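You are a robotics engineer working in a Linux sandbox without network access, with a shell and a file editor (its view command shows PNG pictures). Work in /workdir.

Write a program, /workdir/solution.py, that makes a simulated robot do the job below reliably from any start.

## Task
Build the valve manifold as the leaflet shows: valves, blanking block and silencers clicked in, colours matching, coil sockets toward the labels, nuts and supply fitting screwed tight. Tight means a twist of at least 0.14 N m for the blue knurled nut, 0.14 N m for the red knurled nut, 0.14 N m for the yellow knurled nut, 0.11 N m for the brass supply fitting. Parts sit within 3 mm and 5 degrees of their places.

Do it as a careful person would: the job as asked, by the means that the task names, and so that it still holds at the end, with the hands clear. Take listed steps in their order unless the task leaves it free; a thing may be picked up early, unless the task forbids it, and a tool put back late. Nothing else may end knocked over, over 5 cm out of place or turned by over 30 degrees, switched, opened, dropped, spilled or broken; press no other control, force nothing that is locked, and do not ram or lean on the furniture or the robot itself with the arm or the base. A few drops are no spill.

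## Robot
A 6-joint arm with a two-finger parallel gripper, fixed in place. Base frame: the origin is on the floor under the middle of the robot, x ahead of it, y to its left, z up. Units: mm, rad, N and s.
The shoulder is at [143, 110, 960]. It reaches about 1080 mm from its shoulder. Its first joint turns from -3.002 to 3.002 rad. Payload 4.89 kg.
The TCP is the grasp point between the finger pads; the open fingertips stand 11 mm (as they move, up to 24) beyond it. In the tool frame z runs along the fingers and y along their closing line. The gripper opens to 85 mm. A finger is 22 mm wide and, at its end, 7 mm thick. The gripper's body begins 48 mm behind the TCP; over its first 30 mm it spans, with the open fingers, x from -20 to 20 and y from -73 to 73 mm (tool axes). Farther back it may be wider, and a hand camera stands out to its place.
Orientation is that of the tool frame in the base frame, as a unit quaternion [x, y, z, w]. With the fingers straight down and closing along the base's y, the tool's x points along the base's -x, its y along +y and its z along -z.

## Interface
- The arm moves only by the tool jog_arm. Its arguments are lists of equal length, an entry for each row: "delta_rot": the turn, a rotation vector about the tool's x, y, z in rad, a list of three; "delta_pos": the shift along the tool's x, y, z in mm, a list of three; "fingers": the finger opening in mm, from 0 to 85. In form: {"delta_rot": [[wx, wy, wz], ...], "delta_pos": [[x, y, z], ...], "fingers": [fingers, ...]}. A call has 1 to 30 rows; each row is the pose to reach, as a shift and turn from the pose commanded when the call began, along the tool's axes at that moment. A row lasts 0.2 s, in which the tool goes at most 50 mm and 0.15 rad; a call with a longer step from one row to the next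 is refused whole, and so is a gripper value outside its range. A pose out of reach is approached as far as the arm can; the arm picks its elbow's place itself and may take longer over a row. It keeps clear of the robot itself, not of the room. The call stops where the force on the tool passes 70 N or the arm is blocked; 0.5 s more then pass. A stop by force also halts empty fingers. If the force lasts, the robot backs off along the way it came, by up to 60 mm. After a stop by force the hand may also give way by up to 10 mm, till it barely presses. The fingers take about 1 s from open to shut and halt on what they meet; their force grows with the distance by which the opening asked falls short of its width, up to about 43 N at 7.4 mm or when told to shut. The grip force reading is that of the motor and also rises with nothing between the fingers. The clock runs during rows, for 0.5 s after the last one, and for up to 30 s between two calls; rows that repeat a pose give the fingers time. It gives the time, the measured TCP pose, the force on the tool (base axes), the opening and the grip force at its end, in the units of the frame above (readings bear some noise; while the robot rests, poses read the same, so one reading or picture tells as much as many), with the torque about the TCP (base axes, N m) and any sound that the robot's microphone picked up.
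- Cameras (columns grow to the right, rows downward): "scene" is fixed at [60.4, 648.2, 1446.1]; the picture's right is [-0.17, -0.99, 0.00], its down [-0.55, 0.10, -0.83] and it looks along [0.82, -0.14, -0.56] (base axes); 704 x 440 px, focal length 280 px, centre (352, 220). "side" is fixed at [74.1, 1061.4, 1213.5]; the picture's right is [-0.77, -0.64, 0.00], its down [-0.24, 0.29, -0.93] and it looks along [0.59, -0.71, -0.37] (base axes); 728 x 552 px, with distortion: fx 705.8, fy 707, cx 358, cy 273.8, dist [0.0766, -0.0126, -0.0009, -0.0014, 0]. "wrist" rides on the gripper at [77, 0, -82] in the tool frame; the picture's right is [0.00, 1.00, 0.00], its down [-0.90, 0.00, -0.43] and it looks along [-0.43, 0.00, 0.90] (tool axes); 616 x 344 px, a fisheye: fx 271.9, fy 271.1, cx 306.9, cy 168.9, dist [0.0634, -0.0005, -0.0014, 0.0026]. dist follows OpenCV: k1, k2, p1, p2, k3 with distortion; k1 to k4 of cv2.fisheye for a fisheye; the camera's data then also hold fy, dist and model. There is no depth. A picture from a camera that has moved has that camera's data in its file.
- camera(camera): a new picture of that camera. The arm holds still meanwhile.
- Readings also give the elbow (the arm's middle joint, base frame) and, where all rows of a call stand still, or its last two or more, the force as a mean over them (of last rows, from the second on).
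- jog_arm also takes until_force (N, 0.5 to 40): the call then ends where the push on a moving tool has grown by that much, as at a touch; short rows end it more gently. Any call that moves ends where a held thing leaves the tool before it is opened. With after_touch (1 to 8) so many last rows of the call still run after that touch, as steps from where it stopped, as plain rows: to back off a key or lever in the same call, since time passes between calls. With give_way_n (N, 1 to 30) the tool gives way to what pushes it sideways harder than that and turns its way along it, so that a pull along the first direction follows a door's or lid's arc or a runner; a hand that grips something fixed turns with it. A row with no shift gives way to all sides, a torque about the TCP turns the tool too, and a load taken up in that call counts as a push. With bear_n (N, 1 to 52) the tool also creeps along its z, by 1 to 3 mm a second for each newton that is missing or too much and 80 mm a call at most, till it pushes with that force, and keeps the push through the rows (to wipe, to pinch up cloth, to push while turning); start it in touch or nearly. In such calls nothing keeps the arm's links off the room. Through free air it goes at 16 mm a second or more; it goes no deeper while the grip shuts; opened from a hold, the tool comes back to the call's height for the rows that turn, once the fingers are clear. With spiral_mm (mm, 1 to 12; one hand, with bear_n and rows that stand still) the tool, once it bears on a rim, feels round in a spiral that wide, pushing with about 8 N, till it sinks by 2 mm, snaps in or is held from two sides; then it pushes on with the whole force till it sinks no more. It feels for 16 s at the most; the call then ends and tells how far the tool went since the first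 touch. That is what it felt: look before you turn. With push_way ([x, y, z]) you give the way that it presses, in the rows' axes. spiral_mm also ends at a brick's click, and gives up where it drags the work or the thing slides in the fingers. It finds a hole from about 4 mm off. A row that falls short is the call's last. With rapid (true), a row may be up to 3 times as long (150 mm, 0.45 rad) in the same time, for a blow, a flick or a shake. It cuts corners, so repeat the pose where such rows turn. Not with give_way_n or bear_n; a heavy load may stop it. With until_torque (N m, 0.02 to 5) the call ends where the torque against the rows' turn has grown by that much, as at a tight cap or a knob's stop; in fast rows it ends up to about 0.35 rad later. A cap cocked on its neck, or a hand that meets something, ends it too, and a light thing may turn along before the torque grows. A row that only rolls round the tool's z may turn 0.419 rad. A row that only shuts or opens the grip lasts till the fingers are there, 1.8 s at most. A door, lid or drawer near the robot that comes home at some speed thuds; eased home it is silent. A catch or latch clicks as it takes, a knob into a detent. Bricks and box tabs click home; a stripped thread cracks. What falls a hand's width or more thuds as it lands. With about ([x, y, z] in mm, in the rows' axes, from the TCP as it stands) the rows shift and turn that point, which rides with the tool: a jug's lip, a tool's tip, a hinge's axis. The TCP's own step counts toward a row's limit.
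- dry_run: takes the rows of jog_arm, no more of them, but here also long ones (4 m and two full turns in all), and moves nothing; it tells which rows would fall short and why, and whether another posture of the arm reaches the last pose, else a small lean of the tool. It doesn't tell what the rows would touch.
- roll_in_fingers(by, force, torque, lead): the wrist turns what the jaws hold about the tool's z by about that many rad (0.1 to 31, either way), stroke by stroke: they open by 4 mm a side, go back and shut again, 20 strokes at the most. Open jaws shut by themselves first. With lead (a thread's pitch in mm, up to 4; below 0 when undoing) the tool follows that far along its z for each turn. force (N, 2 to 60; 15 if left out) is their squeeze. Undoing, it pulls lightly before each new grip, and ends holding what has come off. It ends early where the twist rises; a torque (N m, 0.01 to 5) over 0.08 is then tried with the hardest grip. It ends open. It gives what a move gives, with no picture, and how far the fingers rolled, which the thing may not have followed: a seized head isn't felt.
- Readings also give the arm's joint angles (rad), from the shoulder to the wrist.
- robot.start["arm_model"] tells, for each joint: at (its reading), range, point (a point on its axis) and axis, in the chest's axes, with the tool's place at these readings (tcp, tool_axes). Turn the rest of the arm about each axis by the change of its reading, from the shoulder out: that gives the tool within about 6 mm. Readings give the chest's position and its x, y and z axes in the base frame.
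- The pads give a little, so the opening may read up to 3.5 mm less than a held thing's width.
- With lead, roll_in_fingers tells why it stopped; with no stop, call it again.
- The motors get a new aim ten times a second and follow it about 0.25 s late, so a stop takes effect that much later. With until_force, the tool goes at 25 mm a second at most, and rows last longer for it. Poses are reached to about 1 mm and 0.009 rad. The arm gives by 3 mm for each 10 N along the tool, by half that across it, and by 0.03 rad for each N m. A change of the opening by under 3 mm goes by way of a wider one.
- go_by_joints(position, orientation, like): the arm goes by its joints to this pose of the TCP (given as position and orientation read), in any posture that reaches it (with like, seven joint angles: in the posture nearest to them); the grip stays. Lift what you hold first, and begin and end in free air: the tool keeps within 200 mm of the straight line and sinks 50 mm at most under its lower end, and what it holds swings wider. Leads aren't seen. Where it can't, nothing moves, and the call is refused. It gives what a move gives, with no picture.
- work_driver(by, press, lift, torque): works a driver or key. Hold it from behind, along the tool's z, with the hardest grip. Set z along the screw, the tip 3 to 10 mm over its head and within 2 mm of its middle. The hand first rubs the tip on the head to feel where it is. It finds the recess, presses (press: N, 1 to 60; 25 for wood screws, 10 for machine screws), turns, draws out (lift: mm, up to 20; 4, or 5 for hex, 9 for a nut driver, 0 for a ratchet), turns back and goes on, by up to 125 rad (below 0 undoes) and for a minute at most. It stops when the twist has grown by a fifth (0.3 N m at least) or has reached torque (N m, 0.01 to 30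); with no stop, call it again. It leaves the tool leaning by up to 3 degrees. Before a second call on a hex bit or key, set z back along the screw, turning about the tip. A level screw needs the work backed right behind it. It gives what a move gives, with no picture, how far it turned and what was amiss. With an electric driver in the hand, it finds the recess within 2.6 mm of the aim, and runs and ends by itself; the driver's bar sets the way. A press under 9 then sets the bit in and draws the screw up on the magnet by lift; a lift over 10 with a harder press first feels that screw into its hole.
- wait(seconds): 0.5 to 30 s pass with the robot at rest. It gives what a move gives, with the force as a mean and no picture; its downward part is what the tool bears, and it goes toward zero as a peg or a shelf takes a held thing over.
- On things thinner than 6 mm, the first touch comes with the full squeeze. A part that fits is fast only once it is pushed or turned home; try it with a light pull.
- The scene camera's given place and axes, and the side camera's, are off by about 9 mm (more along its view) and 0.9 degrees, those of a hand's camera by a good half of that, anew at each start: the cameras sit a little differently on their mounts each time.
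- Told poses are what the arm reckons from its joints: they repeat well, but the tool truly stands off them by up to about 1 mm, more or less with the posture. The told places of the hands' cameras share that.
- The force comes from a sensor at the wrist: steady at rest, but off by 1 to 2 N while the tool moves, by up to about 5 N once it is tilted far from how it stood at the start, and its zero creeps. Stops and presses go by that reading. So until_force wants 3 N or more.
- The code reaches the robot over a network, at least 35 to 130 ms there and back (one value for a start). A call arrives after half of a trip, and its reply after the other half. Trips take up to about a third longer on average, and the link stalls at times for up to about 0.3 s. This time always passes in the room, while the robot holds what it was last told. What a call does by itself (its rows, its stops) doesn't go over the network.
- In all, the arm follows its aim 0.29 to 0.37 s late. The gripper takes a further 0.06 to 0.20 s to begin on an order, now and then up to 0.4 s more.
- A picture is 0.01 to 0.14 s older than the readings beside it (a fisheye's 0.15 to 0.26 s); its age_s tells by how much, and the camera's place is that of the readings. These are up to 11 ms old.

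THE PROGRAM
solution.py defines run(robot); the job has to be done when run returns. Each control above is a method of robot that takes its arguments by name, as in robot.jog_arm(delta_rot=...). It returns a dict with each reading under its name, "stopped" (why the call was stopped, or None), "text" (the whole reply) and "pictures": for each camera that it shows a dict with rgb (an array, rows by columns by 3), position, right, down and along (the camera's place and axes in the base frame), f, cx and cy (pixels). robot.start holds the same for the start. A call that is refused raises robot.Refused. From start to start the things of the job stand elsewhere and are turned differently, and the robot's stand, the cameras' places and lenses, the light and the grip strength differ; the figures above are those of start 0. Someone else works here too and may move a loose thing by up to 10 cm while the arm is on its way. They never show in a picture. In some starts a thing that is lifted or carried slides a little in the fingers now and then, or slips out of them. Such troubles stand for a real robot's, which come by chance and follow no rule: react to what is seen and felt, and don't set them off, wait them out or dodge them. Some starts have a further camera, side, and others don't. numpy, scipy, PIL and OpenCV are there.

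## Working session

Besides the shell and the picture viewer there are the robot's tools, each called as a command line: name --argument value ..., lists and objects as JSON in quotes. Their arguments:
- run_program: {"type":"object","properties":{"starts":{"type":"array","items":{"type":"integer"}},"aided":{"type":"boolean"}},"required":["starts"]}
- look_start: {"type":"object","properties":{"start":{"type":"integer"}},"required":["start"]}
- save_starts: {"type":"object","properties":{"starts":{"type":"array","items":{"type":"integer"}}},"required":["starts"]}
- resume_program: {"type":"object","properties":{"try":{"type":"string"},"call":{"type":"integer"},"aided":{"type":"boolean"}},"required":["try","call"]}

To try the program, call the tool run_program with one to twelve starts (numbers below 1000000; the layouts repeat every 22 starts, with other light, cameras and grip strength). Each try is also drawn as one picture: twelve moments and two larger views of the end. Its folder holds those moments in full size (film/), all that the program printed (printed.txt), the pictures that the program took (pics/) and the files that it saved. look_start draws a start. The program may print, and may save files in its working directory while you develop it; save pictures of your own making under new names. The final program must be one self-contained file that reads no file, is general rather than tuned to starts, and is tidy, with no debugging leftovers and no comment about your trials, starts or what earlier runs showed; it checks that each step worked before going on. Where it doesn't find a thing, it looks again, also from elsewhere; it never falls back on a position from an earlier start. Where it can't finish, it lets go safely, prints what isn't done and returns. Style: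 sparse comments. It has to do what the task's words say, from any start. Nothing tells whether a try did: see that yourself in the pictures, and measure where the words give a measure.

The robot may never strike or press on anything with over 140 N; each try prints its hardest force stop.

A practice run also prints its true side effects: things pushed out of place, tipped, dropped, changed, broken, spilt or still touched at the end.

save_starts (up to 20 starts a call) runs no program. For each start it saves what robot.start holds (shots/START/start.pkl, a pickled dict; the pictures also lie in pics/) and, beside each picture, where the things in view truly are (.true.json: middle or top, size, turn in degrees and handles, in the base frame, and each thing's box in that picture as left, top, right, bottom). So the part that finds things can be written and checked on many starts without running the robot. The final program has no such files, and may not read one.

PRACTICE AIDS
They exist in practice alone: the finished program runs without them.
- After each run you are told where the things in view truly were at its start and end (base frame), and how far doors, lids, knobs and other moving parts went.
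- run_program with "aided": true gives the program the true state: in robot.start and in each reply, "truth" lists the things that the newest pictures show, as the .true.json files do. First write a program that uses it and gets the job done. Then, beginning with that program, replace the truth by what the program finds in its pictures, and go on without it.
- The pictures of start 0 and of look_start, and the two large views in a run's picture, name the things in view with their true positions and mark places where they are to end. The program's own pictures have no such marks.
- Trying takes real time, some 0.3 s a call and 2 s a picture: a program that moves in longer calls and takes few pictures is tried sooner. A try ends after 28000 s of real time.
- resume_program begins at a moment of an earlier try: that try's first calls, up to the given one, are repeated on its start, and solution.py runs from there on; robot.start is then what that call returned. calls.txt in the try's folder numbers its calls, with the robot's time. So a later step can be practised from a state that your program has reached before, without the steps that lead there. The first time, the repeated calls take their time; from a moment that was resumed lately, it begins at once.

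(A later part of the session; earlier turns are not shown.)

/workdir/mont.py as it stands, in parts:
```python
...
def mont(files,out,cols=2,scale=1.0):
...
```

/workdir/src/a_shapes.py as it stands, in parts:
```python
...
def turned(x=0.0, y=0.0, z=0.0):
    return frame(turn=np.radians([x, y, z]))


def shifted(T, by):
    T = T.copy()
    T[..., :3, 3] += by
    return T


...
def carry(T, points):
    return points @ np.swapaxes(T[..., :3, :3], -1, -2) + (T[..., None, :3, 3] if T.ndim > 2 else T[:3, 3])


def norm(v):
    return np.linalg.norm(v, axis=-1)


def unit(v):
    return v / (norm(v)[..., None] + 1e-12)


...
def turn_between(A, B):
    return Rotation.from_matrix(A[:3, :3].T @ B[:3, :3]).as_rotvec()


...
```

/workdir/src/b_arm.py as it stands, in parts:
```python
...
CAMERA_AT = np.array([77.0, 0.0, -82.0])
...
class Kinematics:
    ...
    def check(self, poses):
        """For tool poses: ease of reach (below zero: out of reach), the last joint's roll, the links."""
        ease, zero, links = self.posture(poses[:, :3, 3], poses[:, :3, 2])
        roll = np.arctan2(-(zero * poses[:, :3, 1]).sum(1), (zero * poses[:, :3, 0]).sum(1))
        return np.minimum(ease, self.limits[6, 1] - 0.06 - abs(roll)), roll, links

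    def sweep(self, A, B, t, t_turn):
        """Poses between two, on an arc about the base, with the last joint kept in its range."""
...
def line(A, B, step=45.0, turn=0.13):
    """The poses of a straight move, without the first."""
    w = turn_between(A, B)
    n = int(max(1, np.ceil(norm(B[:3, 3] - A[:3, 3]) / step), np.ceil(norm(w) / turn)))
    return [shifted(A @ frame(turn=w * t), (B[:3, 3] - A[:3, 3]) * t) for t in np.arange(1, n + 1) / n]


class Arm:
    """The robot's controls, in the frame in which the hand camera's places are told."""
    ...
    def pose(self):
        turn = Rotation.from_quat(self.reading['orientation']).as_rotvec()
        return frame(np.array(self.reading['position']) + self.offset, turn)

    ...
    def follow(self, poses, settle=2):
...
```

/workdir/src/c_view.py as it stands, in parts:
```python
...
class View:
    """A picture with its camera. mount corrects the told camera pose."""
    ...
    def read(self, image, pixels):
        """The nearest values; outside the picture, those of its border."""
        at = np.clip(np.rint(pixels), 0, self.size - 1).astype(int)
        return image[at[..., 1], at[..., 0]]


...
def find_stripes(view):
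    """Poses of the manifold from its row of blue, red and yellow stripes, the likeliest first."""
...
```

```bash
cd /workdir && cat src/b_arm.py src/c_view.py && cat dev/t5.py && cat mont.py tt.py
```

```text
# ---------------------------------------------------------------- the arm

CAMERA_AT = np.array([77.0, 0.0, -82.0])
CAMERA_ALONG = np.array([-0.4305, 0.0, 0.9026])


def fingertip(opening):
    """How far the fingertips stand beyond the TCP."""
    return 24 - 13 * (max(opening - 12, 0) / 73) ** 2.3


def grid(xs, ys, zs, radius):
    return [(x, y, z, radius) for x in xs for y in ys for z in zs]


def chain(a, b, radius, gap):
    n = int(np.ceil(norm(np.subtract(b, a)) / gap)) + 1
    return [(*p, radius) for p in np.linspace(a, b, n)]


def hand_balls(opening):
    """The hand as balls (x, y, z, radius) in the tool frame."""
    y, z = opening / 2, fingertip(opening)
    half = grid(np.linspace(-11, 11, 7), (y, y + 3.5, y + 7), (z,), 0)
    half += grid((-7.5, -2.5, 2.5, 7.5), (y + 3.5,), z - np.array([3.5, 8, 13, 19, 25, 32]), 3.5)
    half += grid((-7, 0, 7), (y + 10,), z - np.array([9, 15, 22, 30]), 4)
    half += grid((-6, 6), (y + 10, y + 18, y + 26), (z - 45,), 9)
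    for x in (-5, 5):
        half += chain((x, y + 26, z - 45), (x, 58, z - 92), 11, 12)
    for x in (-11, 11):
        half += chain((x, y + 6, z - 48), (x, 14, -60), 9, 12)
    balls = half + [(x, -y, z, r) for x, y, z, r in half]
    balls += grid((-10, 10), (-24, -8, 8, 24), (-58, -74, -90), 11)
    balls += chain((0, 0, -120), (0, 0, -200), 42, 20)
    balls += grid((-42,), (-6, 6), (-90, -108), 17)
    balls += grid((78, 88), (-6, 6), (-93, -105), 14) + chain((45, 0, -124), (75, 0, -112), 10, 12)
    return np.array(balls)


def hand_outline(opening):
    """What of the hand its camera sees, as a shape in the tool frame."""
    y, z = opening / 2, fingertip(opening)
    solids = [box(42, 80, -100, -47, BLACK)]
    for s in (-1, 1):
        solids += [box(23, 8, z - 38, z + 0.5, BLACK, y=s * (y + 3.7)),
                   box(23, 9, z - 38, z - 3, BLACK, y=s * (y + 11)),
                   box(30, 36, z - 60, z - 33, BLACK, y=s * (y + 18)),
                   box(40, 62, z - 100, z - 47, BLACK, y=s * (y / 2 + 35))]
    return Shape(solids, 30)


class Kinematics:
    """The arm's inverse kinematics in its elbow-up posture, from its given model."""

    def __init__(self, start):
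        model = start['arm_model']
        point = np.array(model['point']) + start['chest position']
        axis = np.array(model['axis'])
        self.base = point[0]
        self.upper = norm(np.cross(point[3] - point[1], axis[1]))
        self.fore = norm(np.cross(point[4] - point[3], axis[1]))
        wrist = point[5] + axis[5] * ((point[6] - point[5]) @ axis[5])
        self.aside = (wrist - self.base) @ axis[1]
        self.link = norm(np.cross(wrist - point[4], axis[1]))
        self.tool = norm(np.array(model['tcp']) + start['chest position'] - wrist)
        self.limits = np.array(model['range'])

    def posture(self, at, along):
        """For tool places and directions: ease of reach, the tool's x at zero roll, links as balls."""
        wrist = at - self.tool * along
        d = wrist - self.base
        swing = np.arctan2(d[:, 1], d[:, 0]) - np.arcsin(np.minimum(self.aside / norm(d[:, :2]), 1))
        out = np.c_[np.cos(swing), np.sin(swing), 0 * swing]
        across = np.cross(UP, out)
        zero = np.cross(across, along)
        knuckle = wrist + self.link * unit(zero)
        r, z = ((knuckle - self.base) * out).sum(1), (knuckle - self.base)[:, 2]
        span = np.hypot(r, z)
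        bend = np.arccos(np.clip((span ** 2 - self.upper ** 2 - self.fore ** 2)
                                 / (2 * self.upper * self.fore), -1, 1))
        lean = np.arctan2(r, z) - np.arctan2(self.fore * np.sin(bend), self.upper + self.fore * np.cos(bend))
        ease = np.min([bend - 0.25, 2.6 - bend, norm(zero) - 0.45, self.limits[0, 1] - 0.05 - abs(swing),
                       1.15 - np.arcsin(np.clip(abs(unit(zero)[:, 2]), 0, 1))], 0)
        elbow = self.base + self.upper * (out * np.sin(lean)[:, None] + UP * np.cos(lean)[:, None])
        end = knuckle - self.aside * across
        centres = [wrist, wrist - 25 * unit(zero), (wrist + knuckle) / 2, knuckle, (knuckle + end) / 2]
        centres += [end + (elbow - end) * t for t in np.linspace(0, 1, 7)]
        return ease, unit(zero), np.stack(centres, 1)

    def check(self, poses):
        """For tool poses: ease of reach (below zero: out of reach), the last joint's roll, the links."""
        ease, zero, links = self.posture(poses[:, :3, 3], poses[:, :3, 2])
        roll = np.arctan2(-(zero * poses[:, :3, 1]).sum(1), (zero * poses[:, :3, 0]).sum(1))
        return np.minimum(ease, self.limits[6, 1] - 0.06 - abs(roll)), roll, links

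    def sweep(self, A, B, t, t_turn):
        """Poses between two, on an arc about the base, with the last joint kept in its range."""
        a, b = A[:3, 3] - self.base, B[:3, 3] - self.base
        ends = np.array([[norm(v[:2]), np.arctan2(v[1], v[0]), v[2]] for v in (a, b)])
        r, w, z = (ends[0] + np.outer(t, ends[1] - ends[0])).T
        at = self.base + np.c_[r * np.cos(w), r * np.sin(w), z]
        along = unit(A[:3, 2] + np.outer(t_turn, B[:3, 2] - A[:3, 2]))
        rolls = self.check(np.array([A, B]))[1]
        roll = (rolls[0] + t_turn * (rolls[1] - rolls[0]))[:, None]
        zero = self.posture(at, along)[1]
        x = zero * np.cos(roll) + np.cross(along, zero) * np.sin(roll)
        poses = np.tile(np.eye(4), (len(t), 1, 1))
        poses[:, :3] = np.stack([x, np.cross(along, x), along, at], -1)
        return poses


def line(A, B, step=45.0, turn=0.13):
    """The poses of a straight move, without the first."""
    w = turn_between(A, B)
    n = int(max(1, np.ceil(norm(B[:3, 3] - A[:3, 3]) / step), np.ceil(norm(w) / turn)))
    return [shifted(A @ frame(turn=w * t), (B[:3, 3] - A[:3, 3]) * t) for t in np.arange(1, n + 1) / n]


class Arm:
    """The robot's controls, in the frame in which the hand camera's places are told."""

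    def __init__(self, robot):
        self.robot = robot
        self.kinematics = Kinematics(robot.start)
        self.reading = robot.start
        self.opening = float(min(85, robot.start['grip_width']))
        self.offsets = []
        self.offset = np.zeros(3)
        self.aim = None
        self.sounds = ''

    @property
    def pose(self):
        turn = Rotation.from_quat(self.reading['orientation']).as_rotvec()
        return frame(np.array(self.reading['position']) + self.offset, turn)

    @property
    def width(self):
        return self.reading['grip_width']

    def note(self, reply):
        self.reading = reply
        self.sounds += ' ' + str(reply.get('heard', ''))
        return reply['stopped']

    def jog(self, poses, openings=None, **options):
        """One call along the poses. Returns why it stopped, if it did."""
        origin = self.pose if self.aim is None else self.aim
        if openings is None:
            openings = [self.opening] * len(poses)
        self.opening = openings[-1]
        rows = [inverse(origin) @ T for T in poses]
        stopped = self.note(self.robot.jog_arm(
            delta_rot=[Rotation.from_matrix(r[:3, :3]).as_rotvec().tolist() for r in rows],
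            delta_pos=[r[:3, 3].tolist() for r in rows], fingers=[float(v) for v in openings], **options))
        self.aim = None
        return stopped

    def follow(self, poses, settle=2):
        poses = list(poses) + [poses[-1]] * settle
        while poses:
            start = self.pose if self.aim is None else self.aim
            n = 1
            while n < min(30, len(poses)) and norm(turn_between(start, poses[n])) < 2.9:
                n += 1
            stopped = self.jog(poses[:n])
            if stopped:
                raise Failed('a move stopped: ' + stopped)
            self.aim = poses[n - 1] if n < len(poses) else None
            poses = poses[n:]
        
    def move(self, T, step=45.0, settle=2):
        self.follow(line(self.pose, T, step), settle)

    def feel(self, by, force, step=2.0):
        """A straight move that ends at a touch. Tells whether it touched."""
        step = max(step, norm(by) / 29)
        return bool(self.jog(line(self.pose, shifted(self.pose, by), step), until_force=force))

    def grip(self, *openings):
        self.jog([self.pose] * len(openings), list(openings))

    def picture(self):
        picture = self.robot.camera(camera='wrist')['pictures']['wrist']
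        told = np.array(self.reading['position']) + self.pose[:3, :3] @ CAMERA_AT
        self.offsets.append(picture['position'] - told)
        self.offset = np.mean(self.offsets[-6:], 0)
        return picture


# ---------------------------------------------------------------- pictures

class View:
    """A picture with its camera. mount corrects the told camera pose."""

    def __init__(self, picture, mount=np.zeros(6), hand=None, opening=85.0):
        self.rgb = np.asarray(picture['rgb'])
        self.size = np.array(self.rgb.shape[1::-1])
        self.focal = np.array([picture['f'], picture.get('fy', picture['f'])])
        self.centre = np.array([picture['cx'], picture['cy']])
        self.fisheye = picture.get('model') == 'fisheye'
        k = picture.get('dist', np.zeros(5))
        self.bulge = np.r_[k[3], k[2], k[1], k[0], 1] if self.fisheye else np.r_[k[1], k[0], 1]
        axes = np.array([picture['right'], picture['down'], picture['along']]).T
        self.told = frame(picture['position'], Rotation.from_matrix(axes).as_rotvec())
        self.hand, self.opening = hand, opening
        self.smooth = cv2.GaussianBlur(self.rgb.astype(np.float32), (0, 0), 0.7)
        self.remount(mount)

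    def remount(self, mount):
        self.pose = self.told @ frame(mount[:3], mount[3:])
        self.eye = self.pose[:3, 3]
        self._clear = None

    def project(self, points):
        q = (points - self.eye) @ self.pose[:3, :3]
        r = np.hypot(q[..., 0], q[..., 1]) + 1e-9
        t = np.arctan2(r, q[..., 2]) if self.fisheye else r / np.maximum(q[..., 2], 1e-3)
        return q[..., :2] * (t * np.polyval(self.bulge, t * t) / r)[..., None] * self.focal + self.centre

    def rays(self, pixels):
        m = (pixels - self.centre) / self.focal
        t = r = norm(m) + 1e-9
        for _ in range(6):
            t = r / np.polyval(self.bulge, t * t)
        t = t if self.fisheye else np.arctan(t)
        return np.concatenate([m * (np.sin(t) / r)[..., None], np.cos(t)[..., None]], -1) @ self.pose[:3, :3].T

    def on_level(self, pixels, z):
        rays = self.rays(pixels)
        return self.eye + rays * ((z - self.eye[2]) / np.minimum(rays[..., 2], -1e-3))[..., None]

    @property
    def pixels(self):
        return np.dstack(np.meshgrid(np.arange(self.size[0]), np.arange(self.size[1]))).astype(float)

    @property
    def clear(self):
        """Where the picture is not taken up by the hand or by the lens's rim."""
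        if self._clear is None:
            pixels = self.pixels
            self._clear = (norm(pixels - self.centre) < 1.17 * self.focal[0]) | (not self.fisheye)
            if self.hand is not None:
                to_tool = inverse(self.hand)
                lower = slice(self.size[1] // 2, None)
                rays = self.rays(pixels[lower]) @ to_tool[:3, :3].T
                self._clear[lower] &= hand_outline(self.opening).cast(carry(to_tool, self.eye), rays)[1] < 0
            self._clear[[0, 1, -2, -1]] = self._clear[:, [0, 1, -2, -1]] = False
        return self._clear

    def read(self, image, pixels):
        """The nearest values; outside the picture, those of its border."""
        at = np.clip(np.rint(pixels), 0, self.size - 1).astype(int)
        return image[at[..., 1], at[..., 0]]


def edges(view, shape, T, reach, others=()):
    """Matches a model's edge points with the picture's edges, within reach pixels across them.

    Gives the points, their normals in the picture, the matched pixels and the edges' strength.
    """
    points, tangents = shape.outline(carry(inverse(T), view.eye))
    world = carry(T, points)
    pixels = view.project(world)
    along = view.project(carry(T, points + 0.2 * tangents)) - pixels
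    seen = view.read(view.clear, pixels) & (norm(along) > 0.02)
    for other in others:
        back = inverse(other.pose)
        seen &= ~other.shape.hides(carry(back, world + unit(view.eye - world)), carry(back, view.eye))
    points, pixels, normals = points[seen], pixels[seen], unit(along[seen])[:, ::-1] * [-1, 1]
    if not len(points):
        return points, normals, pixels, np.zeros(0)
    steps = np.arange(-reach - 1, reach + 1.01, 0.5)
    at = (pixels[:, None] + steps[:, None] * normals[:, None]).astype(np.float32)
    profile = np.sqrt(cv2.remap(view.smooth, at[..., 0], at[..., 1], cv2.INTER_LINEAR,
                                borderMode=cv2.BORDER_REPLICATE))
    slope, steps = norm(profile[:, 2:] - profile[:, :-2]), steps[1:-1]
    inner = slope[:, 1:-1]
    merit = np.where((inner >= slope[:, :-2]) & (inner > slope[:, 2:]), inner, 0)
    best = (merit * np.exp(-(steps[1:-1] / reach) ** 2)).argmax(1)
    row = np.arange(len(best))
    before, peak, after = (slope[row, best + k] for k in range(3))
    found = steps[best + 1] + np.clip(0.25 * (before - after) / (before - 2 * peak + after - 1e-9), -0.5, 0.5)
    return points, normals, pixels + found[:, None] * normals, merit[row, best]


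def find_stripes(view):
    """Poses of the manifold from its row of blue, red and yellow stripes, the likeliest first."""
    hue, saturation, value = cv2.split(cv2.cvtColor(view.rgb, cv2.COLOR_RGB2HSV))
    vivid = (saturation > 75) & (value > 45) & view.clear
    patches = []
    for mask in ((hue > 98) & (hue < 120), (hue > 165) | (hue < 7), (hue > 15) & (hue < 34)):
        count, labels = cv2.connectedComponents((mask & vivid).astype(np.uint8))
        found = []
        for k in np.flatnonzero(np.bincount(labels.ravel())[1:] >= 8) + 1:
            points = view.on_level(np.argwhere(labels == k)[:, ::-1].astype(float), TABLE + DECK)[:, :2]
            (x, y), sides, _ = cv2.minAreaRect(points.astype(np.float32))
            if 35 < max(sides) < 100 and 8 < min(sides) < 50:
                found.append((np.array([x, y]), abs(max(sides) - 62) + abs(min(sides) - 23)))
        patches.append(found)
    options = []
    for (blue, a), (red, b), (yellow, c) in itertools.product(*patches):
        flaw = abs(norm(yellow - blue) - 96) + 2 * norm((blue + yellow) / 2 - red)
        if flaw < 30:
            x = unit(yellow - blue)
            T = frame([*((blue + red + yellow) / 3 - STATION[RED] * x), TABLE], UP * np.arctan2(x[1], x[0]))
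            options.append((flaw + (a + b + c) / 3, T))
    return sorted(options, key=lambda option: option[0])


def calibrate(views, T):
    """Fits the hand camera's mount and the manifold's pose to views from several sides."""
    spread = np.array([8, 8, 8, 0.015, 0.015, 0.015])

    def pose(x):
        return T @ frame([x[6], x[7], 0], UP * x[8])

    def solve(x, matches, scale):
        def misfit(x):
            errors = [x[:6] / spread]
            for view, (points, normals, pixels) in matches:
                view.remount(x[:6])
                errors.append(((view.project(carry(pose(x), points)) - pixels) * normals).sum(1))
            return np.concatenate(errors)
        result = least_squares(misfit, x, loss='soft_l1' if scale > 2 else 'cauchy', f_scale=scale,
                               x_scale=np.r_[spread, 8, 8, 0.02])
        return result.x, misfit(result.x)[6:]

    marks = np.array([(STATION[paint], y, DECK) for paint in (BLUE, YELLOW) for y in (-30, 30)] * 2)
    matches = []
    for view in views:
        for _, seen in find_stripes(view)[:1]:
            if norm(seen[:3, 3] - T[:3, 3]) < 40:
                matches.append((view, (marks, np.repeat(np.eye(2), 4, 0), view.project(carry(seen, marks)))))
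    if len(matches) < 2:
        raise Failed('the manifold was seen too seldom')
    x, errors = solve(np.zeros(9), matches, 3)
    for reach in (6, 4, 3, 2, 2):
        matches = []
        for view in views:
            view.remount(x[:6])
            points, normals, pixels, strength = edges(view, MANIFOLD_TOP, pose(x), reach)
            good = (strength > 0.4) & (norm(carry(pose(x), points) - view.eye) < 420)
            matches.append((view, (points[good], normals[good], pixels[good])))
        x, errors = solve(x, matches, reach / 4)
    if len(errors) < 400 or np.median(abs(errors)) > 0.6:
        raise Failed('the manifold does not fit its pictures')
    return x[:6], pose(x), np.median(abs(errors))
import pickle,json,glob
exec(''.join(open(f).read() for f in sorted(glob.glob('src/[abc]_*.py'))))
for s in range(22):
    d=pickle.load(open(f'shots/{s}/start.pkl','rb')); K=Kinematics(d)
    o=[]
    for c,p in d['pictures'].items():
        f=find_stripes(View(p))
        o.append((c,[(round(a),T[:2,3].round().tolist(),round(np.degrees(np.arctan2(T[1,0],T[0,0])))) for a,T in f[:2]]))
    print(s,o)
print(K.__dict__)
T=frame(d['position'],Rotation.from_quat(d['orientation']).as_rotvec()); print(K.check(T[None])[:2],d['joint angles'])
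S=pickle.load(open('runs/004_start17/shots.pkl','rb'))
V=[View(S[i]['pic'],hand=frame(S[i]['p'],Rotation.from_matrix(S[i]['R']).as_rotvec())) for i in (1,3,5)]
import time;t=time.time()
print(calibrate(V,find_stripes(V[1])[0][1]),time.time()-t)
import sys,cv2,numpy as np
def mont(files,out,cols=2,scale=1.0):
    ims=[cv2.imread(f) if isinstance(f,str) else f for f in files]
    ims=[cv2.resize(i,None,fx=scale,fy=scale,interpolation=cv2.INTER_CUBIC if scale>1 else cv2.INTER_AREA) for i in ims]
    h=max(i.shape[0] for i in ims);w=max(i.shape[1] for i in ims)
    rows=(len(ims)+cols-1)//cols
    M=np.zeros((rows*h,cols*w,3),np.uint8)
    for k,i in enumerate(ims):
        M[k//cols*h:k//cols*h+i.shape[0],k%cols*w:k%cols*w+i.shape[1]]=i
    cv2.imwrite(out,M)
if __name__=='__main__':
    mont(sys.argv[4:],sys.argv[1],int(sys.argv[2]),float(sys.argv[3]))
import json,glob,pickle,sys
for s in map(int,sys.argv[1:]):
    d=pickle.load(open(f'shots/{s}/start.pkl','rb'))
    print('==',s,d['position'],d['orientation'],d['chest position'],d['chest axes'][0],list(d['pictures']))
    seen={}
    for f in glob.glob(f'shots/{s}/pics/*.true.json'):
        for t in json.load(open(f))['things']:
            seen[(t['name'],tuple(t['centre']))]=t
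    for k in sorted(seen):
        t=seen[k]
        print('  ',t['name'][:22].ljust(22),t['centre'],t['yaw'],'tilt',t['tilt'],t['foot_top_z'], {a:b for a,b in t.items() if a not in('name','centre','yaw','tilt','foot_top_z','box','size')} or '')
```

```bash
cd /workdir && cat dev/xl.py solution.py && python3 tt.py 0 17 && cat shots/0/pics/*wrist*.true.json | head -50; ls runs/004_start17 runs/004_start17/pics | head -70
```

```text
import numpy as np, pickle, time, os, sys
from scipy.spatial.transform import Rotation as Rot
def down(yaw):
    return Rot.from_euler('z',yaw).as_matrix()@np.diag([-1.,1,-1])
STD=('time_s','position','orientation','ft_','grip_w','finger_f','joint','elbow','chest')
class A:
    def __init__(s,robot):
        s.r=robot; s.last=robot.start; s.f=85; s.shots=[]
    @property
    def p(s): return np.array(s.last['position'],float)
    @property
    def R(s): return Rot.from_quat(s.last['orientation']).as_matrix()
    def rep(s,tag):
        l=s.last
        print(tag,l['position'],'F',l['ft_force'],'T',l['ft_torque'],'w',l['grip_width'],l['finger_force'],'t',l['time_s'],[x[:60] for x in l['text'].split('\n') if not x.startswith(STD)] or '')
    def move(s,p,R=None,f=None,step=45,hold=2,q=False,**k):
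        R=s.R if R is None else R
        if f is not None: s.f=f
        d=s.R.T@(np.array(p,float)-s.p); w=Rot.from_matrix(s.R.T@R).as_rotvec()
        n=int(max(1,np.ceil(np.linalg.norm(d)/step),np.ceil(np.linalg.norm(w)/0.14)))
        t=np.r_[np.arange(1,n+1)/n,np.ones(hold)][:30]; n=len(t)
        s.last=s.r.jog_arm(delta_rot=[list(w*a) for a in t],delta_pos=[list(d*a) for a in t],fingers=[s.f]*n,**k)
        if not q: s.rep('move err %s %s'%((s.p-p).round(1),np.round(Rot.from_matrix(s.R@R.T).as_rotvec(),3)))
        return s.last
    def still(s,n=1,f=None,**k):
        if f is not None: s.f=f
        s.last=s.r.jog_arm(delta_rot=[[0,0,0]]*n,delta_pos=[[0,0,0]]*n,fingers=[s.f]*n,**k); s.rep('still %s %s'%(s.f,k))
    def roll(s,**k):
        s.last=s.r.roll_in_fingers(**k); s.rep('roll %s'%k)
    def shot(s,tag,cam='wrist'):
        r=s.r.camera(camera=cam)
        s.shots.append(dict(tag=tag,pic=r['pictures'][cam],p=s.p,R=s.R,w=s.last['grip_width'],truth=r.get('truth')))
        pickle.dump(s.shots,open('shots.pkl','wb'))
        return r
    def truth(s,name):
        r=s.shot(name,'side')
        for t in r['truth']:
            if name in t['name']: print('  TRUE',t['centre'],t['yaw'],t['tilt'],t['foot_top_z'])
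    def pick(s,p,yaw,f=45):
        s.move([s.p[0],s.p[1],900],q=True); s.move([p[0],p[1],900],down(yaw),f=f,q=True); s.move(p,down(yaw)); s.still(f=0); s.move([p[0],p[1],900],q=True)
    def close(s,fs):
        s.f=fs[-1]; n=len(fs)
        s.last=s.r.jog_arm(delta_rot=[[0,0,0]]*n,delta_pos=[[0,0,0]]*n,fingers=fs); s.rep('close')
    def where(s,name,near=None):
        r=s.shot(name,'side'); T=[t for t in r['truth'] if name in t['name']]
        if near is not None: T.sort(key=lambda t:np.hypot(*(np.array(t['centre'][:2])-near)))
        return T[0]
    def pick2(s,name,z,off=0,near=None,yaw=None,f=45):
        t=s.where(name,near); y=np.radians(t['yaw']+90) if yaw is None else yaw
        p=np.array(t['centre'][:2])+off*np.array([np.cos(y),np.sin(y)])
        s.move([s.p[0],s.p[1],900],q=True); s.move([p[0],p[1],900],down(y),f=f,q=True); s.move([*p,z+45],down(y),q=True); s.shot('hover')
        t=s.where(name,p); p=np.array(t['centre'][:2])+off*np.array([np.cos(y),np.sin(y)])
        s.move([*p,z+45],down(y),q=True); s.move([*p,z],down(y),q=True); s.close([40,35,30,25,20,15,10,0]); s.move([p[0],p[1],900],q=True)
import numpy as np, pickle, time, os, sys
from scipy.spatial.transform import Rotation as Rot
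def down(yaw):
    return Rot.from_euler('z',yaw).as_matrix()@np.diag([-1.,1,-1])
STD=('time_s','position','orientation','ft_','grip_w','finger_f','joint','elbow','chest')
class A:
    def __init__(s,robot):
        s.r=robot; s.last=robot.start; s.f=85; s.shots=[]
    @property
    def p(s): return np.array(s.last['position'],float)
    @property
    def R(s): return Rot.from_quat(s.last['orientation']).as_matrix()
    def rep(s,tag):
        l=s.last
        print(tag,l['position'],'F',l['ft_force'],'T',l['ft_torque'],'w',l['grip_width'],l['finger_force'],'t',l['time_s'],[x[:60] for x in l['text'].split('\n') if not x.startswith(STD)] or '')
    def move(s,p,R=None,f=None,step=45,hold=2,q=False,**k):
        R=s.R if R is None else R
        if f is not None: s.f=f
        d=s.R.T@(np.array(p,float)-s.p); w=Rot.from_matrix(s.R.T@R).as_rotvec()
        n=int(max(1,np.ceil(np.linalg.norm(d)/step),np.ceil(np.linalg.norm(w)/0.14)))
        t=np.r_[np.arange(1,n+1)/n,np.ones(hold)][:30]; n=len(t)
        s.last=s.r.jog_arm(delta_rot=[list(w*a) for a in t],delta_pos=[list(d*a) for a in t],fingers=[s.f]*n,**k)
        if not q: s.rep('move err %s %s'%((s.p-p).round(1),np.round(Rot.from_matrix(s.R@R.T).as_rotvec(),3)))
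        return s.last
    def still(s,n=1,f=None,**k):
        if f is not None: s.f=f
        s.last=s.r.jog_arm(delta_rot=[[0,0,0]]*n,delta_pos=[[0,0,0]]*n,fingers=[s.f]*n,**k); s.rep('still %s %s'%(s.f,k))
    def roll(s,**k):
        s.last=s.r.roll_in_fingers(**k); s.rep('roll %s'%k)
    def shot(s,tag,cam='wrist'):
        r=s.r.camera(camera=cam)
        s.shots.append(dict(tag=tag,pic=r['pictures'][cam],p=s.p,R=s.R,w=s.last['grip_width'],truth=r.get('truth')))
        pickle.dump(s.shots,open('shots.pkl','wb'))
        return r
    def truth(s,name):
        r=s.shot(name,'side')
        for t in r['truth']:
            if name in t['name']: print('  TRUE',t['centre'],t['yaw'],t['tilt'],t['foot_top_z'])
    def pick(s,p,yaw,f=45):
        s.move([s.p[0],s.p[1],900],q=True); s.move([p[0],p[1],900],down(yaw),f=f,q=True); s.move(p,down(yaw)); s.still(f=0); s.move([p[0],p[1],900],q=True)
    def close(s,fs):
        s.f=fs[-1]; n=len(fs)
        s.last=s.r.jog_arm(delta_rot=[[0,0,0]]*n,delta_pos=[[0,0,0]]*n,fingers=fs); s.rep('close')
    def where(s,name,near=None):
        r=s.shot(name,'side'); T=[t for t in r['truth'] if name in t['name']]
        if near is not None: T.sort(key=lambda t:np.hypot(*(np.array(t['centre'][:2])-near)))
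        return T[0]
    def pick2(s,name,z,off=0,near=None,yaw=None,f=45):
        t=s.where(name,near); y=np.radians(t['yaw']+90) if yaw is None else yaw
        p=np.array(t['centre'][:2])+off*np.array([np.cos(y),np.sin(y)])
        s.move([s.p[0],s.p[1],900],q=True); s.move([p[0],p[1],900],down(y),f=f,q=True); s.move([*p,z+45],down(y),q=True); s.shot('hover')
        t=s.where(name,p); p=np.array(t['centre'][:2])+off*np.array([np.cos(y),np.sin(y)])
        s.move([*p,z+45],down(y),q=True); s.move([*p,z],down(y),q=True); s.close([40,35,30,25,20,15,10,0]); s.move([p[0],p[1],900],q=True)
def run(robot):
    a=A(robot)
    c=robot.start['pictures']['side']; print(c['position'],c['along'])
    d=c['along'].copy(); p=c['position']+d*480; p[2]-=60
    y=np.arctan2(d[1],d[0])
    a.move([p[0],p[1],p[2]+60],down(y),q=True)
    a.move([p[0],p[1],p[2]+60],down(y))
    for f in (85,45,24,0):
        a.still(f=f); a.shot('f','side'); a.shot('f')
    a.move(a.p,down(y-np.pi/2)); a.shot('f','side')
== 0 [466.7, -138.6, 1068.2] [0.0, 1.0, 0.0, 0.0] [-0.0, -0.0, 960.1] [1.0, 0.0, 0.0] ['scene', 'wrist', 'side']
   black solenoid coil    [487.0, 65.0, 754.0] 133.0 tilt 0 [740.0, 768.0] 
   black solenoid coil    [534.0, 353.0, 754.0] 130.0 tilt 0 [740.0, 768.0] 
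   black solenoid coil    [537.0, 246.0, 754.0] 55.0 tilt 0 [740.0, 768.0] 
   blue air valve         [774.0, 331.0, 775.0] -49.0 tilt 6 [740.0, 810.0] 
   blue knurled nut       [557.0, -76.0, 746.0] -44.0 tilt 0 [740.0, 752.0] 
   brass supply fitting   [571.0, 299.0, 754.0] -106.0 tilt 0 [740.0, 769.0] 
   bronze silencer        [519.0, -123.0, 761.0] 69.0 tilt 0 [740.0, 782.0] 
   bronze silencer        [609.0, 120.0, 761.0] 2.0 tilt 0 [740.0, 782.0] 
   cream coil tray        [690.0, 45.0, 745.0] -90.0 tilt 0 [740.0, 750.0] 
   grey blanking block    [529.0, 424.0, 749.0] 93.0 tilt 0 [740.0, 758.0] 
   red air valve          [637.0, 762.0, 772.0] -15.0 tilt 0 [740.0, 804.0] 
   red knurled nut        [889.0, 26.0, 746.0] 107.0 tilt 0 [740.0, 752.0] 
   white fitting block    [555.0, 95.0, 749.0] -90.0 tilt 0 [740.0, 758.0] 
   yellow air valve       [482.0, 528.0, 772.0] 135.0 tilt 0 [740.0, 804.0] 
   yellow knurled nut     [477.0, 348.0, 746.0] -41.0 tilt 0 [740.0, 752.0] 
== 17 [559.5, 194.3, 1045.4] [0.0, 1.0, 0.0, 0.0] [0.0, 0.0, 960.0] [1.0, 0.0, 0.0] ['scene', 'wrist', 'side']
   black solenoid coil    [444.0, 164.0, 754.0] 79.0 tilt 0 [740.0, 768.0] 
   black solenoid coil    [620.0, -211.0, 754.0] -86.0 tilt 0 [740.0, 768.0] 
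   black solenoid coil    [650.0, 1.0, 758.0] 35.0 tilt 0 [744.0, 772.0] 
   blue air valve         [511.0, 329.0, 772.0] -76.0 tilt 0 [740.0, 804.0] 
   blue knurled nut       [482.0, 246.0, 746.0] 86.0 tilt 0 [740.0, 752.0] 
   brass supply fitting   [771.0, 50.0, 754.0] -134.0 tilt 0 [740.0, 769.0] 
   bronze silencer        [451.0, 84.0, 761.0] -154.0 tilt 0 [740.0, 782.0] 
   bronze silencer        [848.0, -181.0, 761.0] -85.0 tilt 0 [740.0, 782.0] 
   cream coil tray        [640.0, -55.0, 745.0] -90.0 tilt 0 [740.0, 750.0] 
   grey blanking block    [610.0, 549.0, 753.0] 111.0 tilt 0 [744.0, 762.0] 
   leaflet                [840.0, 350.0, 873.0] -86.0 tilt 0 [740.0, 1005.0] 
   red air valve          [451.0, 494.0, 772.0] -75.0 tilt 0 [740.0, 804.0] 
   red knurled nut        [433.0, -2.0, 746.0] -84.0 tilt 0 [740.0, 752.0] 
   white fitting block    [505.0, -5.0, 749.0] -90.0 tilt 0 [740.0, 758.0] 
   yellow air valve       [442.0, 393.0, 772.0] -102.0 tilt 0 [740.0, 804.0] 
   yellow knurled nut     [447.0, -95.0, 746.0] 70.0 tilt 0 [740.0, 752.0] 
{"time_s": 0.0, "things": [{"name": "black solenoid coil", "centre": [534.0, 353.0, 754.0], "size": [24.0, 40.0, 28.0], "yaw": 130.0, "tilt": 0, "foot_top_z": [740.0, 768.0], "box": [545, 136, 566, 162]}, {"name": "black solenoid coil", "centre": [487.0, 65.0, 754.0], "size": [24.0, 40.0, 28.0], "yaw": 133.0, "tilt": 0, "foot_top_z": [740.0, 768.0], "box": [423, 100, 453, 132]}, {"name": "black solenoid coil", "centre": [537.0, 246.0, 754.0], "size": [24.0, 40.0, 28.0], "yaw": 55.0, "tilt": 0, "foot_top_z": [740.0, 768.0], "box": [507, 134, 533, 163]}, {"name": "blue air valve", "centre": [774.0, 331.0, 775.0], "size": [24.0, 64.0, 64.0], "yaw": -49.0, "tilt": 6, "foot_top_z": [740.0, 810.0], "box": [499, 237, 528, 270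]}, {"name": "blue knurled nut", "centre": [557.0, -76.0, 746.0], "size": [22.0, 22.0, 12.0], "yaw": -44.0, "tilt": 0, "foot_top_z": [740.0, 752.0], "box": [341, 148, 355, 163]}, {"name": "red air valve", "centre": [637.0, 762.0, 772.0], "size": [24.0, 64.0, 64.0], "yaw": -15.0, "tilt": 0, "foot_top_z": [740.0, 804.0], "box": [619, 179, 641, 200]}, {"name": "red knurled nut", "centre": [889.0, 26.0, 746.0], "size": [22.0, 22.0, 12.0], "yaw": 107.0, "tilt": 0, "foot_top_z": [740.0, 752.0], "box": [374, 287, 385, 296]}, {"name": "yellow air valve", "centre": [482.0, 528.0, 772.0], "size": [24.0, 64.0, 64.0], "yaw": 135.0, "tilt": 0, "foot_top_z": [740.0, 804.0], "box": [598, 114, 627, 148]}, {"name": "yellow knurled nut", "centre": [477.0, 348.0, 746.0], "size": [22.0, 22.0, 12.0], "yaw": -41.0, "tilt": 0, "foot_top_z": [740.0, 752.0], "box": [554, 115, 566, 128]}, {"name": "grey blanking block", "centre": [529.0, 424.0, 749.0], "size": [24.0, 64.0, 18.0], "yaw": 93.0, "tilt": 0, "foot_top_z": [740.0, 758.0], "box": [564, 130, 587, 164]}, {"name": "bronze silencer", "centre": [609.0, 120.0, 761.0], "size": [16.0, 16.0, 42.0], "yaw": 2.0, "tilt": 0, "foot_top_z": [740.0, 782.0], "box": [448, 180, 464, 197]}, {"name": "bronze silencer", "centre": [519.0, -123.0, 761.0], "size": [16.0, 16.0, 42.0], "yaw": 69.0, "tilt": 0, "foot_top_z": [740.0, 782.0], "box": [313, 128, 325, 145]}, {"name": "brass supply fitting", "centre": [571.0, 299.0, 754.0], "size": [22.0, 22.0, 29.0], "yaw": -106.0, "tilt": 0, "foot_top_z": [740.0, 769.0], "box": [526, 160, 540, 174]}, {"name": "white fitting block", "centre": [555.0, 95.0, 749.0], "size": [160.0, 40.0, 18.0], "yaw": -90.0, "tilt": 0, "foot_top_z": [740.0, 758.0], "box": [400, 142, 491, 169]}, {"name": "cream coil tray", "centre": [690.0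, 45.0, 745.0], "size": [190.0, 150.0, 10.0], "yaw": -90.0, "tilt": 0, "foot_top_z": [740.0, 750.0], "box": [353, 184, 458, 254]}]}runs/004_start17:
calls.txt
film
film.png
pics
printed.txt
shots.pkl
solution.py

runs/004_start17/pics:
000_scene.json
000_scene.png
000_side.json
000_side.png
000_wrist.json
000_wrist.png
002_wrist.json
002_wrist.png
004_wrist.json
004_wrist.png
007_wrist.json
007_wrist.png
009_wrist.json
009_wrist.png
011_wrist.json
011_wrist.png
014_wrist.json
014_wrist.png
016_wrist.json
016_wrist.png
018_wrist.json
018_wrist.png
021_wrist.json
021_wrist.png
024_wrist.json
024_wrist.png
027_wrist.json
027_wrist.png
030_wrist.json
030_wrist.png
032_wrist.json
032_wrist.png
035_wrist.json
035_wrist.png
037_wrist.json
037_wrist.png
041_wrist.json
041_wrist.png
043_wrist.json
043_wrist.png
047_wrist.json
047_wrist.png
049_wrist.json
049_wrist.png
053_wrist.json
053_wrist.png
055_wrist.json
055_wrist.png
057_wrist.json
057_wrist.png
```

View /workdir/start0/pics/000_scene.png

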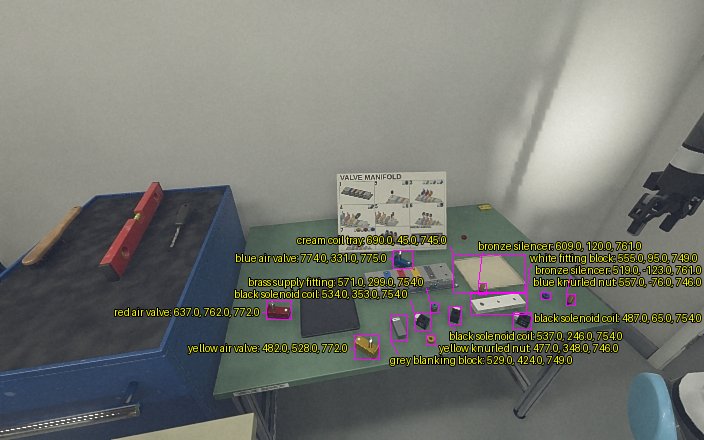

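View /workdir/start0/pics/000_wrist.png

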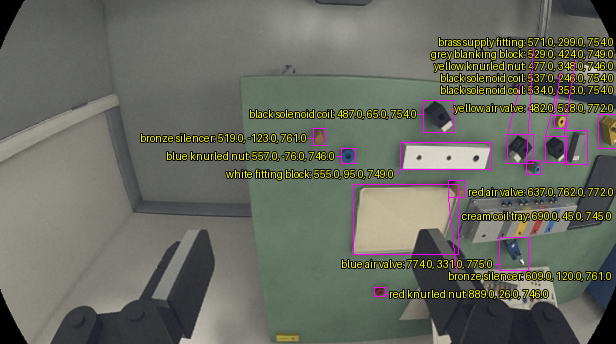

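```bash
cd /workdir && python3 -c "
import pickle,cv2,numpy as np
from mont import mont
S=pickle.load(open('runs/004_start17/shots.pkl','rb'))
for i,s in enumerate(S): print(i,s['tag'],s['p'])
mont([S[i]['pic']['rgb'][...,::-1] for i in (1,3,5,7,9,11,13,15,17)],'v/a.png',3,1.0)
"; python3 -c "
import pickle
d=pickle.load(open('/workdir/shots/0/start.pkl','rb'))
print(d.keys()); print(d['arm_model']); print({k:v for k,v in d['pictures']['wrist'].items() if k!='rgb'})"
```

```text
0 over [540.4 250.2 960.2]
1 man-1.6 [634.5 294.8 932.6]
2 man-0.8 [610.9 285.  932.6]
3 man0.0 [600.6 260.1 933.3]
4 man0.8 [610.1 235.  932.7]
5 man1.6 [635.7 225.4 932.7]
6 m1 [638.6 349.6 850.9]
7 m2 [639.2 260.4 851. ]
8 m3 [639.  169.7 851.7]
9 valve [515.6 328.9 841.2]
10 valve [510.6 333.1 841.5]
11 valve [511.1 325.  841.4]
12 coil [462.5 129.9 814. ]
13 coil [450.2 117.4 813.9]
14 nut [452.4 -39.9 802.5]
15 fit [783.6  49.3 806.7]
16 coil [662.    1.3 809.3]
17 blank [577.6 549.  899.6]
18 blank [622.5 549.8 808.7]
19 leaf [690.7 450.5 929. ]
20 leaf [689.5 350.  930.4]
21 leaf [689.9 250.  930.6]
dict_keys(['stopped', 'text', 'time_s', 'position', 'orientation', 'ft_force', 'ft_torque', 'grip_width', 'finger_force', 'joint angles', 'elbow', 'chest position', 'chest axes', 'pictures', 'arm_model'])
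{'at': [-0.64542, -0.18413, 0.0, 1.92841, 1.74393, 1.57132, -0.64507], 'range': [[-2.96706, 2.96706], [-1.65806, 1.95477], [0.0, 0.0], [0.03491, 2.86234], [-1.15192, 4.76475], [-2.96706, 2.96706], [-3.05433, 3.05433]], 'point': [[60.0, 0.0, 0.0], [143.0, 110.2, 0.0], [143.0, 110.2, 0.0], [2.0, 52.4, 417.8], [310.5, -179.8, 350.2], [386.9, -78.4, 350.2], [466.7, -138.6, 250.2]], 'axis': [[0.0, 0.0, 1.0], [0.6015, 0.7989, 0.0], [0.0, 0.0, 0.0], [0.6015, 0.7989, 0.0], [-0.6015, -0.7989, 0.0], [-0.7989, 0.6015, 0.0002], [-0.0005, -0.0003, -1.0]], 'slides': [False, False, False, False, False, False, False], 'tcp': [466.7, -138.6, 108.1], 'tool_axes': [[-1.0, 0.0002, 0.0005], [0.0002, 1.0, -0.0003], [-0.0005, -0.0003, -1.0]]}
{'position': array([ 390.4, -138. , 1150.2]), 'right': array([4.e-04, 1.e+00, 2.e-04]), 'down': array([ 9.028e-01, -5.000e-04,  4.302e-01]), 'along': array([ 0.4302, -0.    , -0.9028]), 'f': 271.9, 'cx': 306.9, 'cy': 168.9, 'fy': 271.1, 'dist': array([ 0.0634, -0.0005, -0.0014,  0.0026]), 'model': 'fisheye', 'age_s': 0.208}
```

View /workdir/v/a.png

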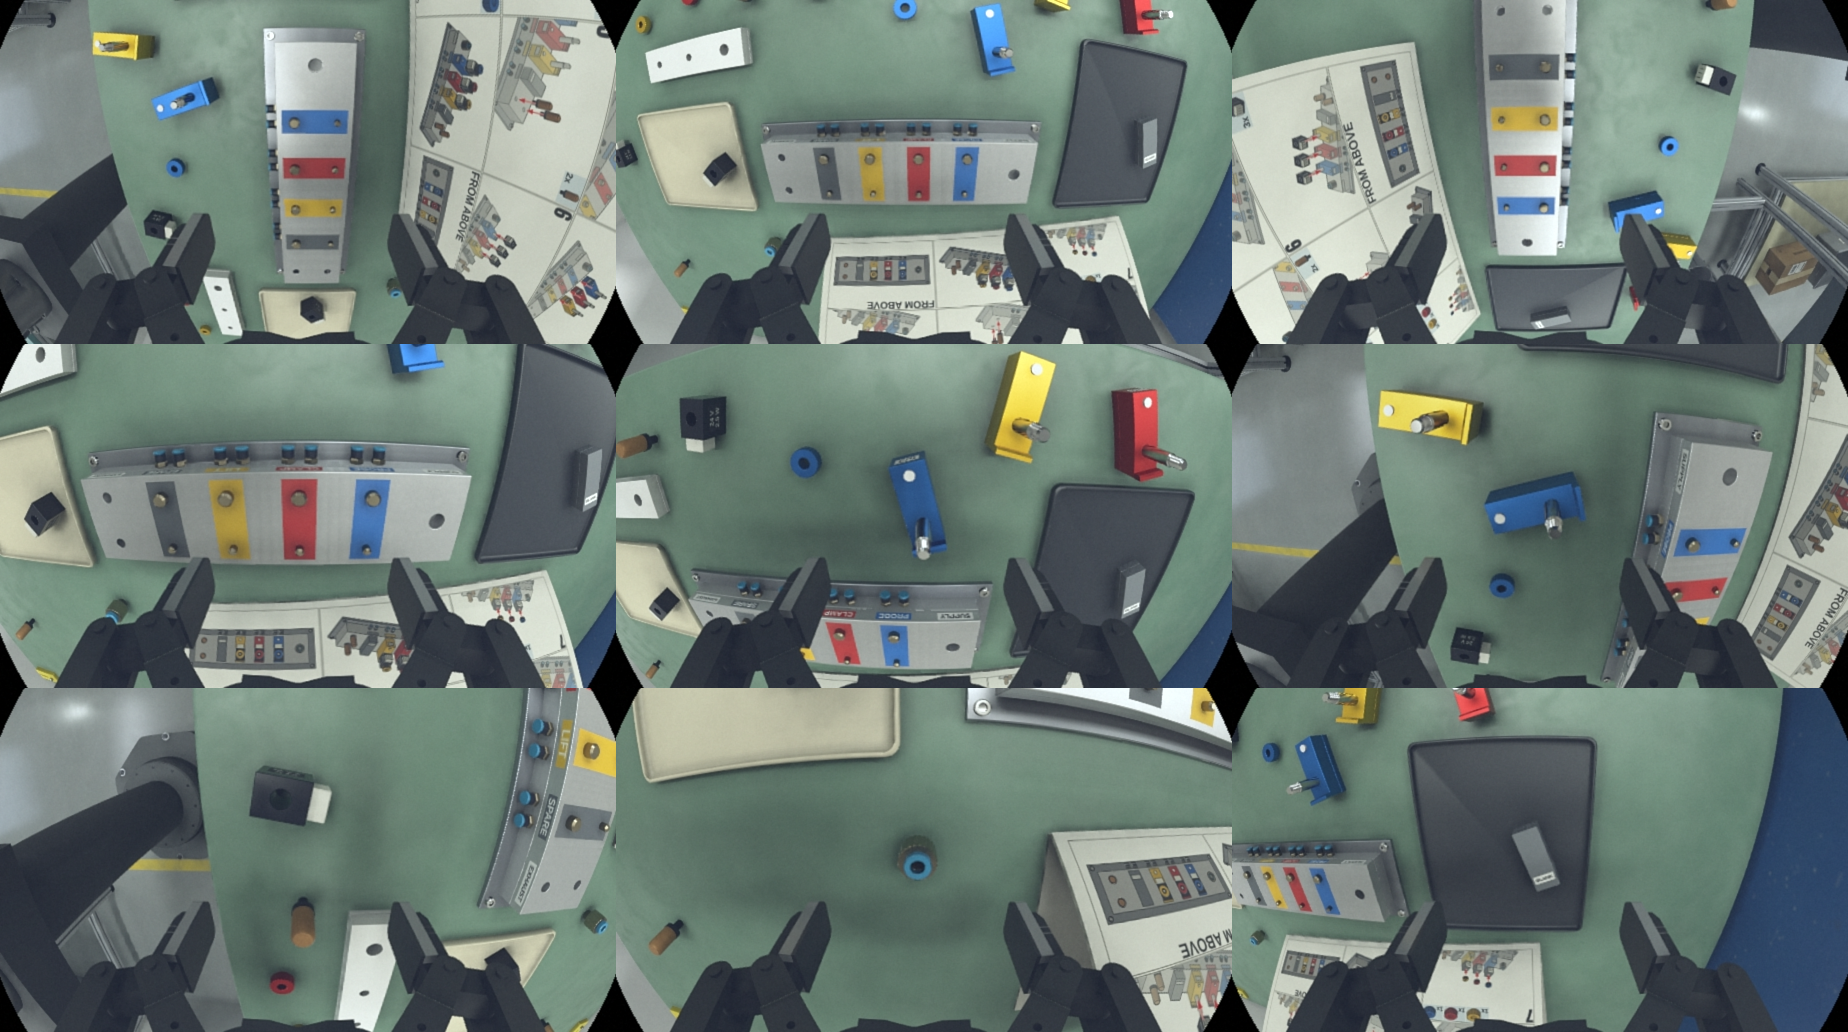

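```bash
cd /workdir && python3 - <<'E'
s=open('src/b_arm.py').read()
s=s.replace("            poses = poses[n:]\n        \n","            poses = poses[n:]\n\n")
open('src/b_arm.py','w').write(s)
E
cat > dev/survey0.py <<'E'


def viewpoint(eye, heading):
    T = turned(z=heading) @ HAND_DOWN
    return shifted(T, eye - T[:3, :3] @ CAMERA_AT)


def run(robot):
    import pickle
    arm = Arm(robot)
    K = arm.kinematics
    opts = sorted((o for p in robot.start['pictures'].values() for o in find_stripes(View(p))), key=lambda o: o[0])
    M = find_stripes(View(robot.start['pictures']['scene']))[0][1]
    yaw = np.degrees(np.arctan2(M[1, 0], M[0, 0]))
    shots = []
    plan = [(-420, -20, 300, 0), (-190, -20, 300, 0), (-110, -10, 220, 20), (40, -20, 300, 0), (290, -20, 300, 0),
            (60, -90, 230, 90), (420, -20, 300, 180), (190, -20, 300, 180), (110, -30, 220, 160), (-40, -20, 300, 180), (-290, -20, 300, 180), (-60, -70, 230, 90)]
    first = True
    for x, y, z, h in plan:
        B = viewpoint(carry(M, np.array([x, y, z], float)), yaw + h)
        n = 0
        while K.check(B[None])[0][0] < 0.03 and n < 40:
            B = shifted(B, -10 * unit((B[:3, 3] - K.base) * [1, 1, 0])); n += 1
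        if n == 40:
            print('unreachable', x, y, z, h); continue
        A = arm.pose
        H = max(A[2, 3], B[2, 3])
        A1, B1 = shifted(A, UP * (H - A[2, 3])), shifted(B, UP * (H - B[2, 3]))
        while K.check(B1[None])[0][0] < 0.03:
            B1 = shifted(B1, -10 * unit((B1[:3, 3] - K.base) * [1, 1, 0]))
        t = np.linspace(0, 1, 200)
        P = K.sweep(A1, B1, t, t)
        L = max(norm(np.diff(P[:, :3, 3], axis=0)).sum() / 42, sum(norm(turn_between(a, b)) for a, b in zip(P, P[1:])) / 0.135)
        t = np.linspace(0, 1, int(L) + 2)[1:]
        path = line(A, A1) + list(K.sweep(A1, B1, t, t)) + line(B1, B)
        arm.follow(path)
        r = robot.camera(camera='wrist')
        pic = r['pictures']['wrist']
        told = np.array(arm.reading['position']) + arm.pose[:3, :3] @ CAMERA_AT
        arm.offsets.append(pic['position'] - told); arm.offset = np.mean(arm.offsets[-6:], 0)
        print((x, y, z, h), 'pulled', n * 10, 'err', (arm.pose[:3, 3] - B[:3, 3]).round(1), turn_between(arm.pose, B).round(3), 'off', arm.offsets[-1].round(1), arm.reading['time_s'], K.check(B[None])[1].round(2), arm.reading['joint angles'][-1])
        shots.append(dict(pic=pic, hand=arm.pose, w=arm.width, truth=r.get('truth')))
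    pickle.dump(dict(start=robot.start, shots=shots), open('survey.pkl', 'wb'))
E
cat src/[abc]_*.py dev/survey0.py > solution.py
```

```text
(no output)
```

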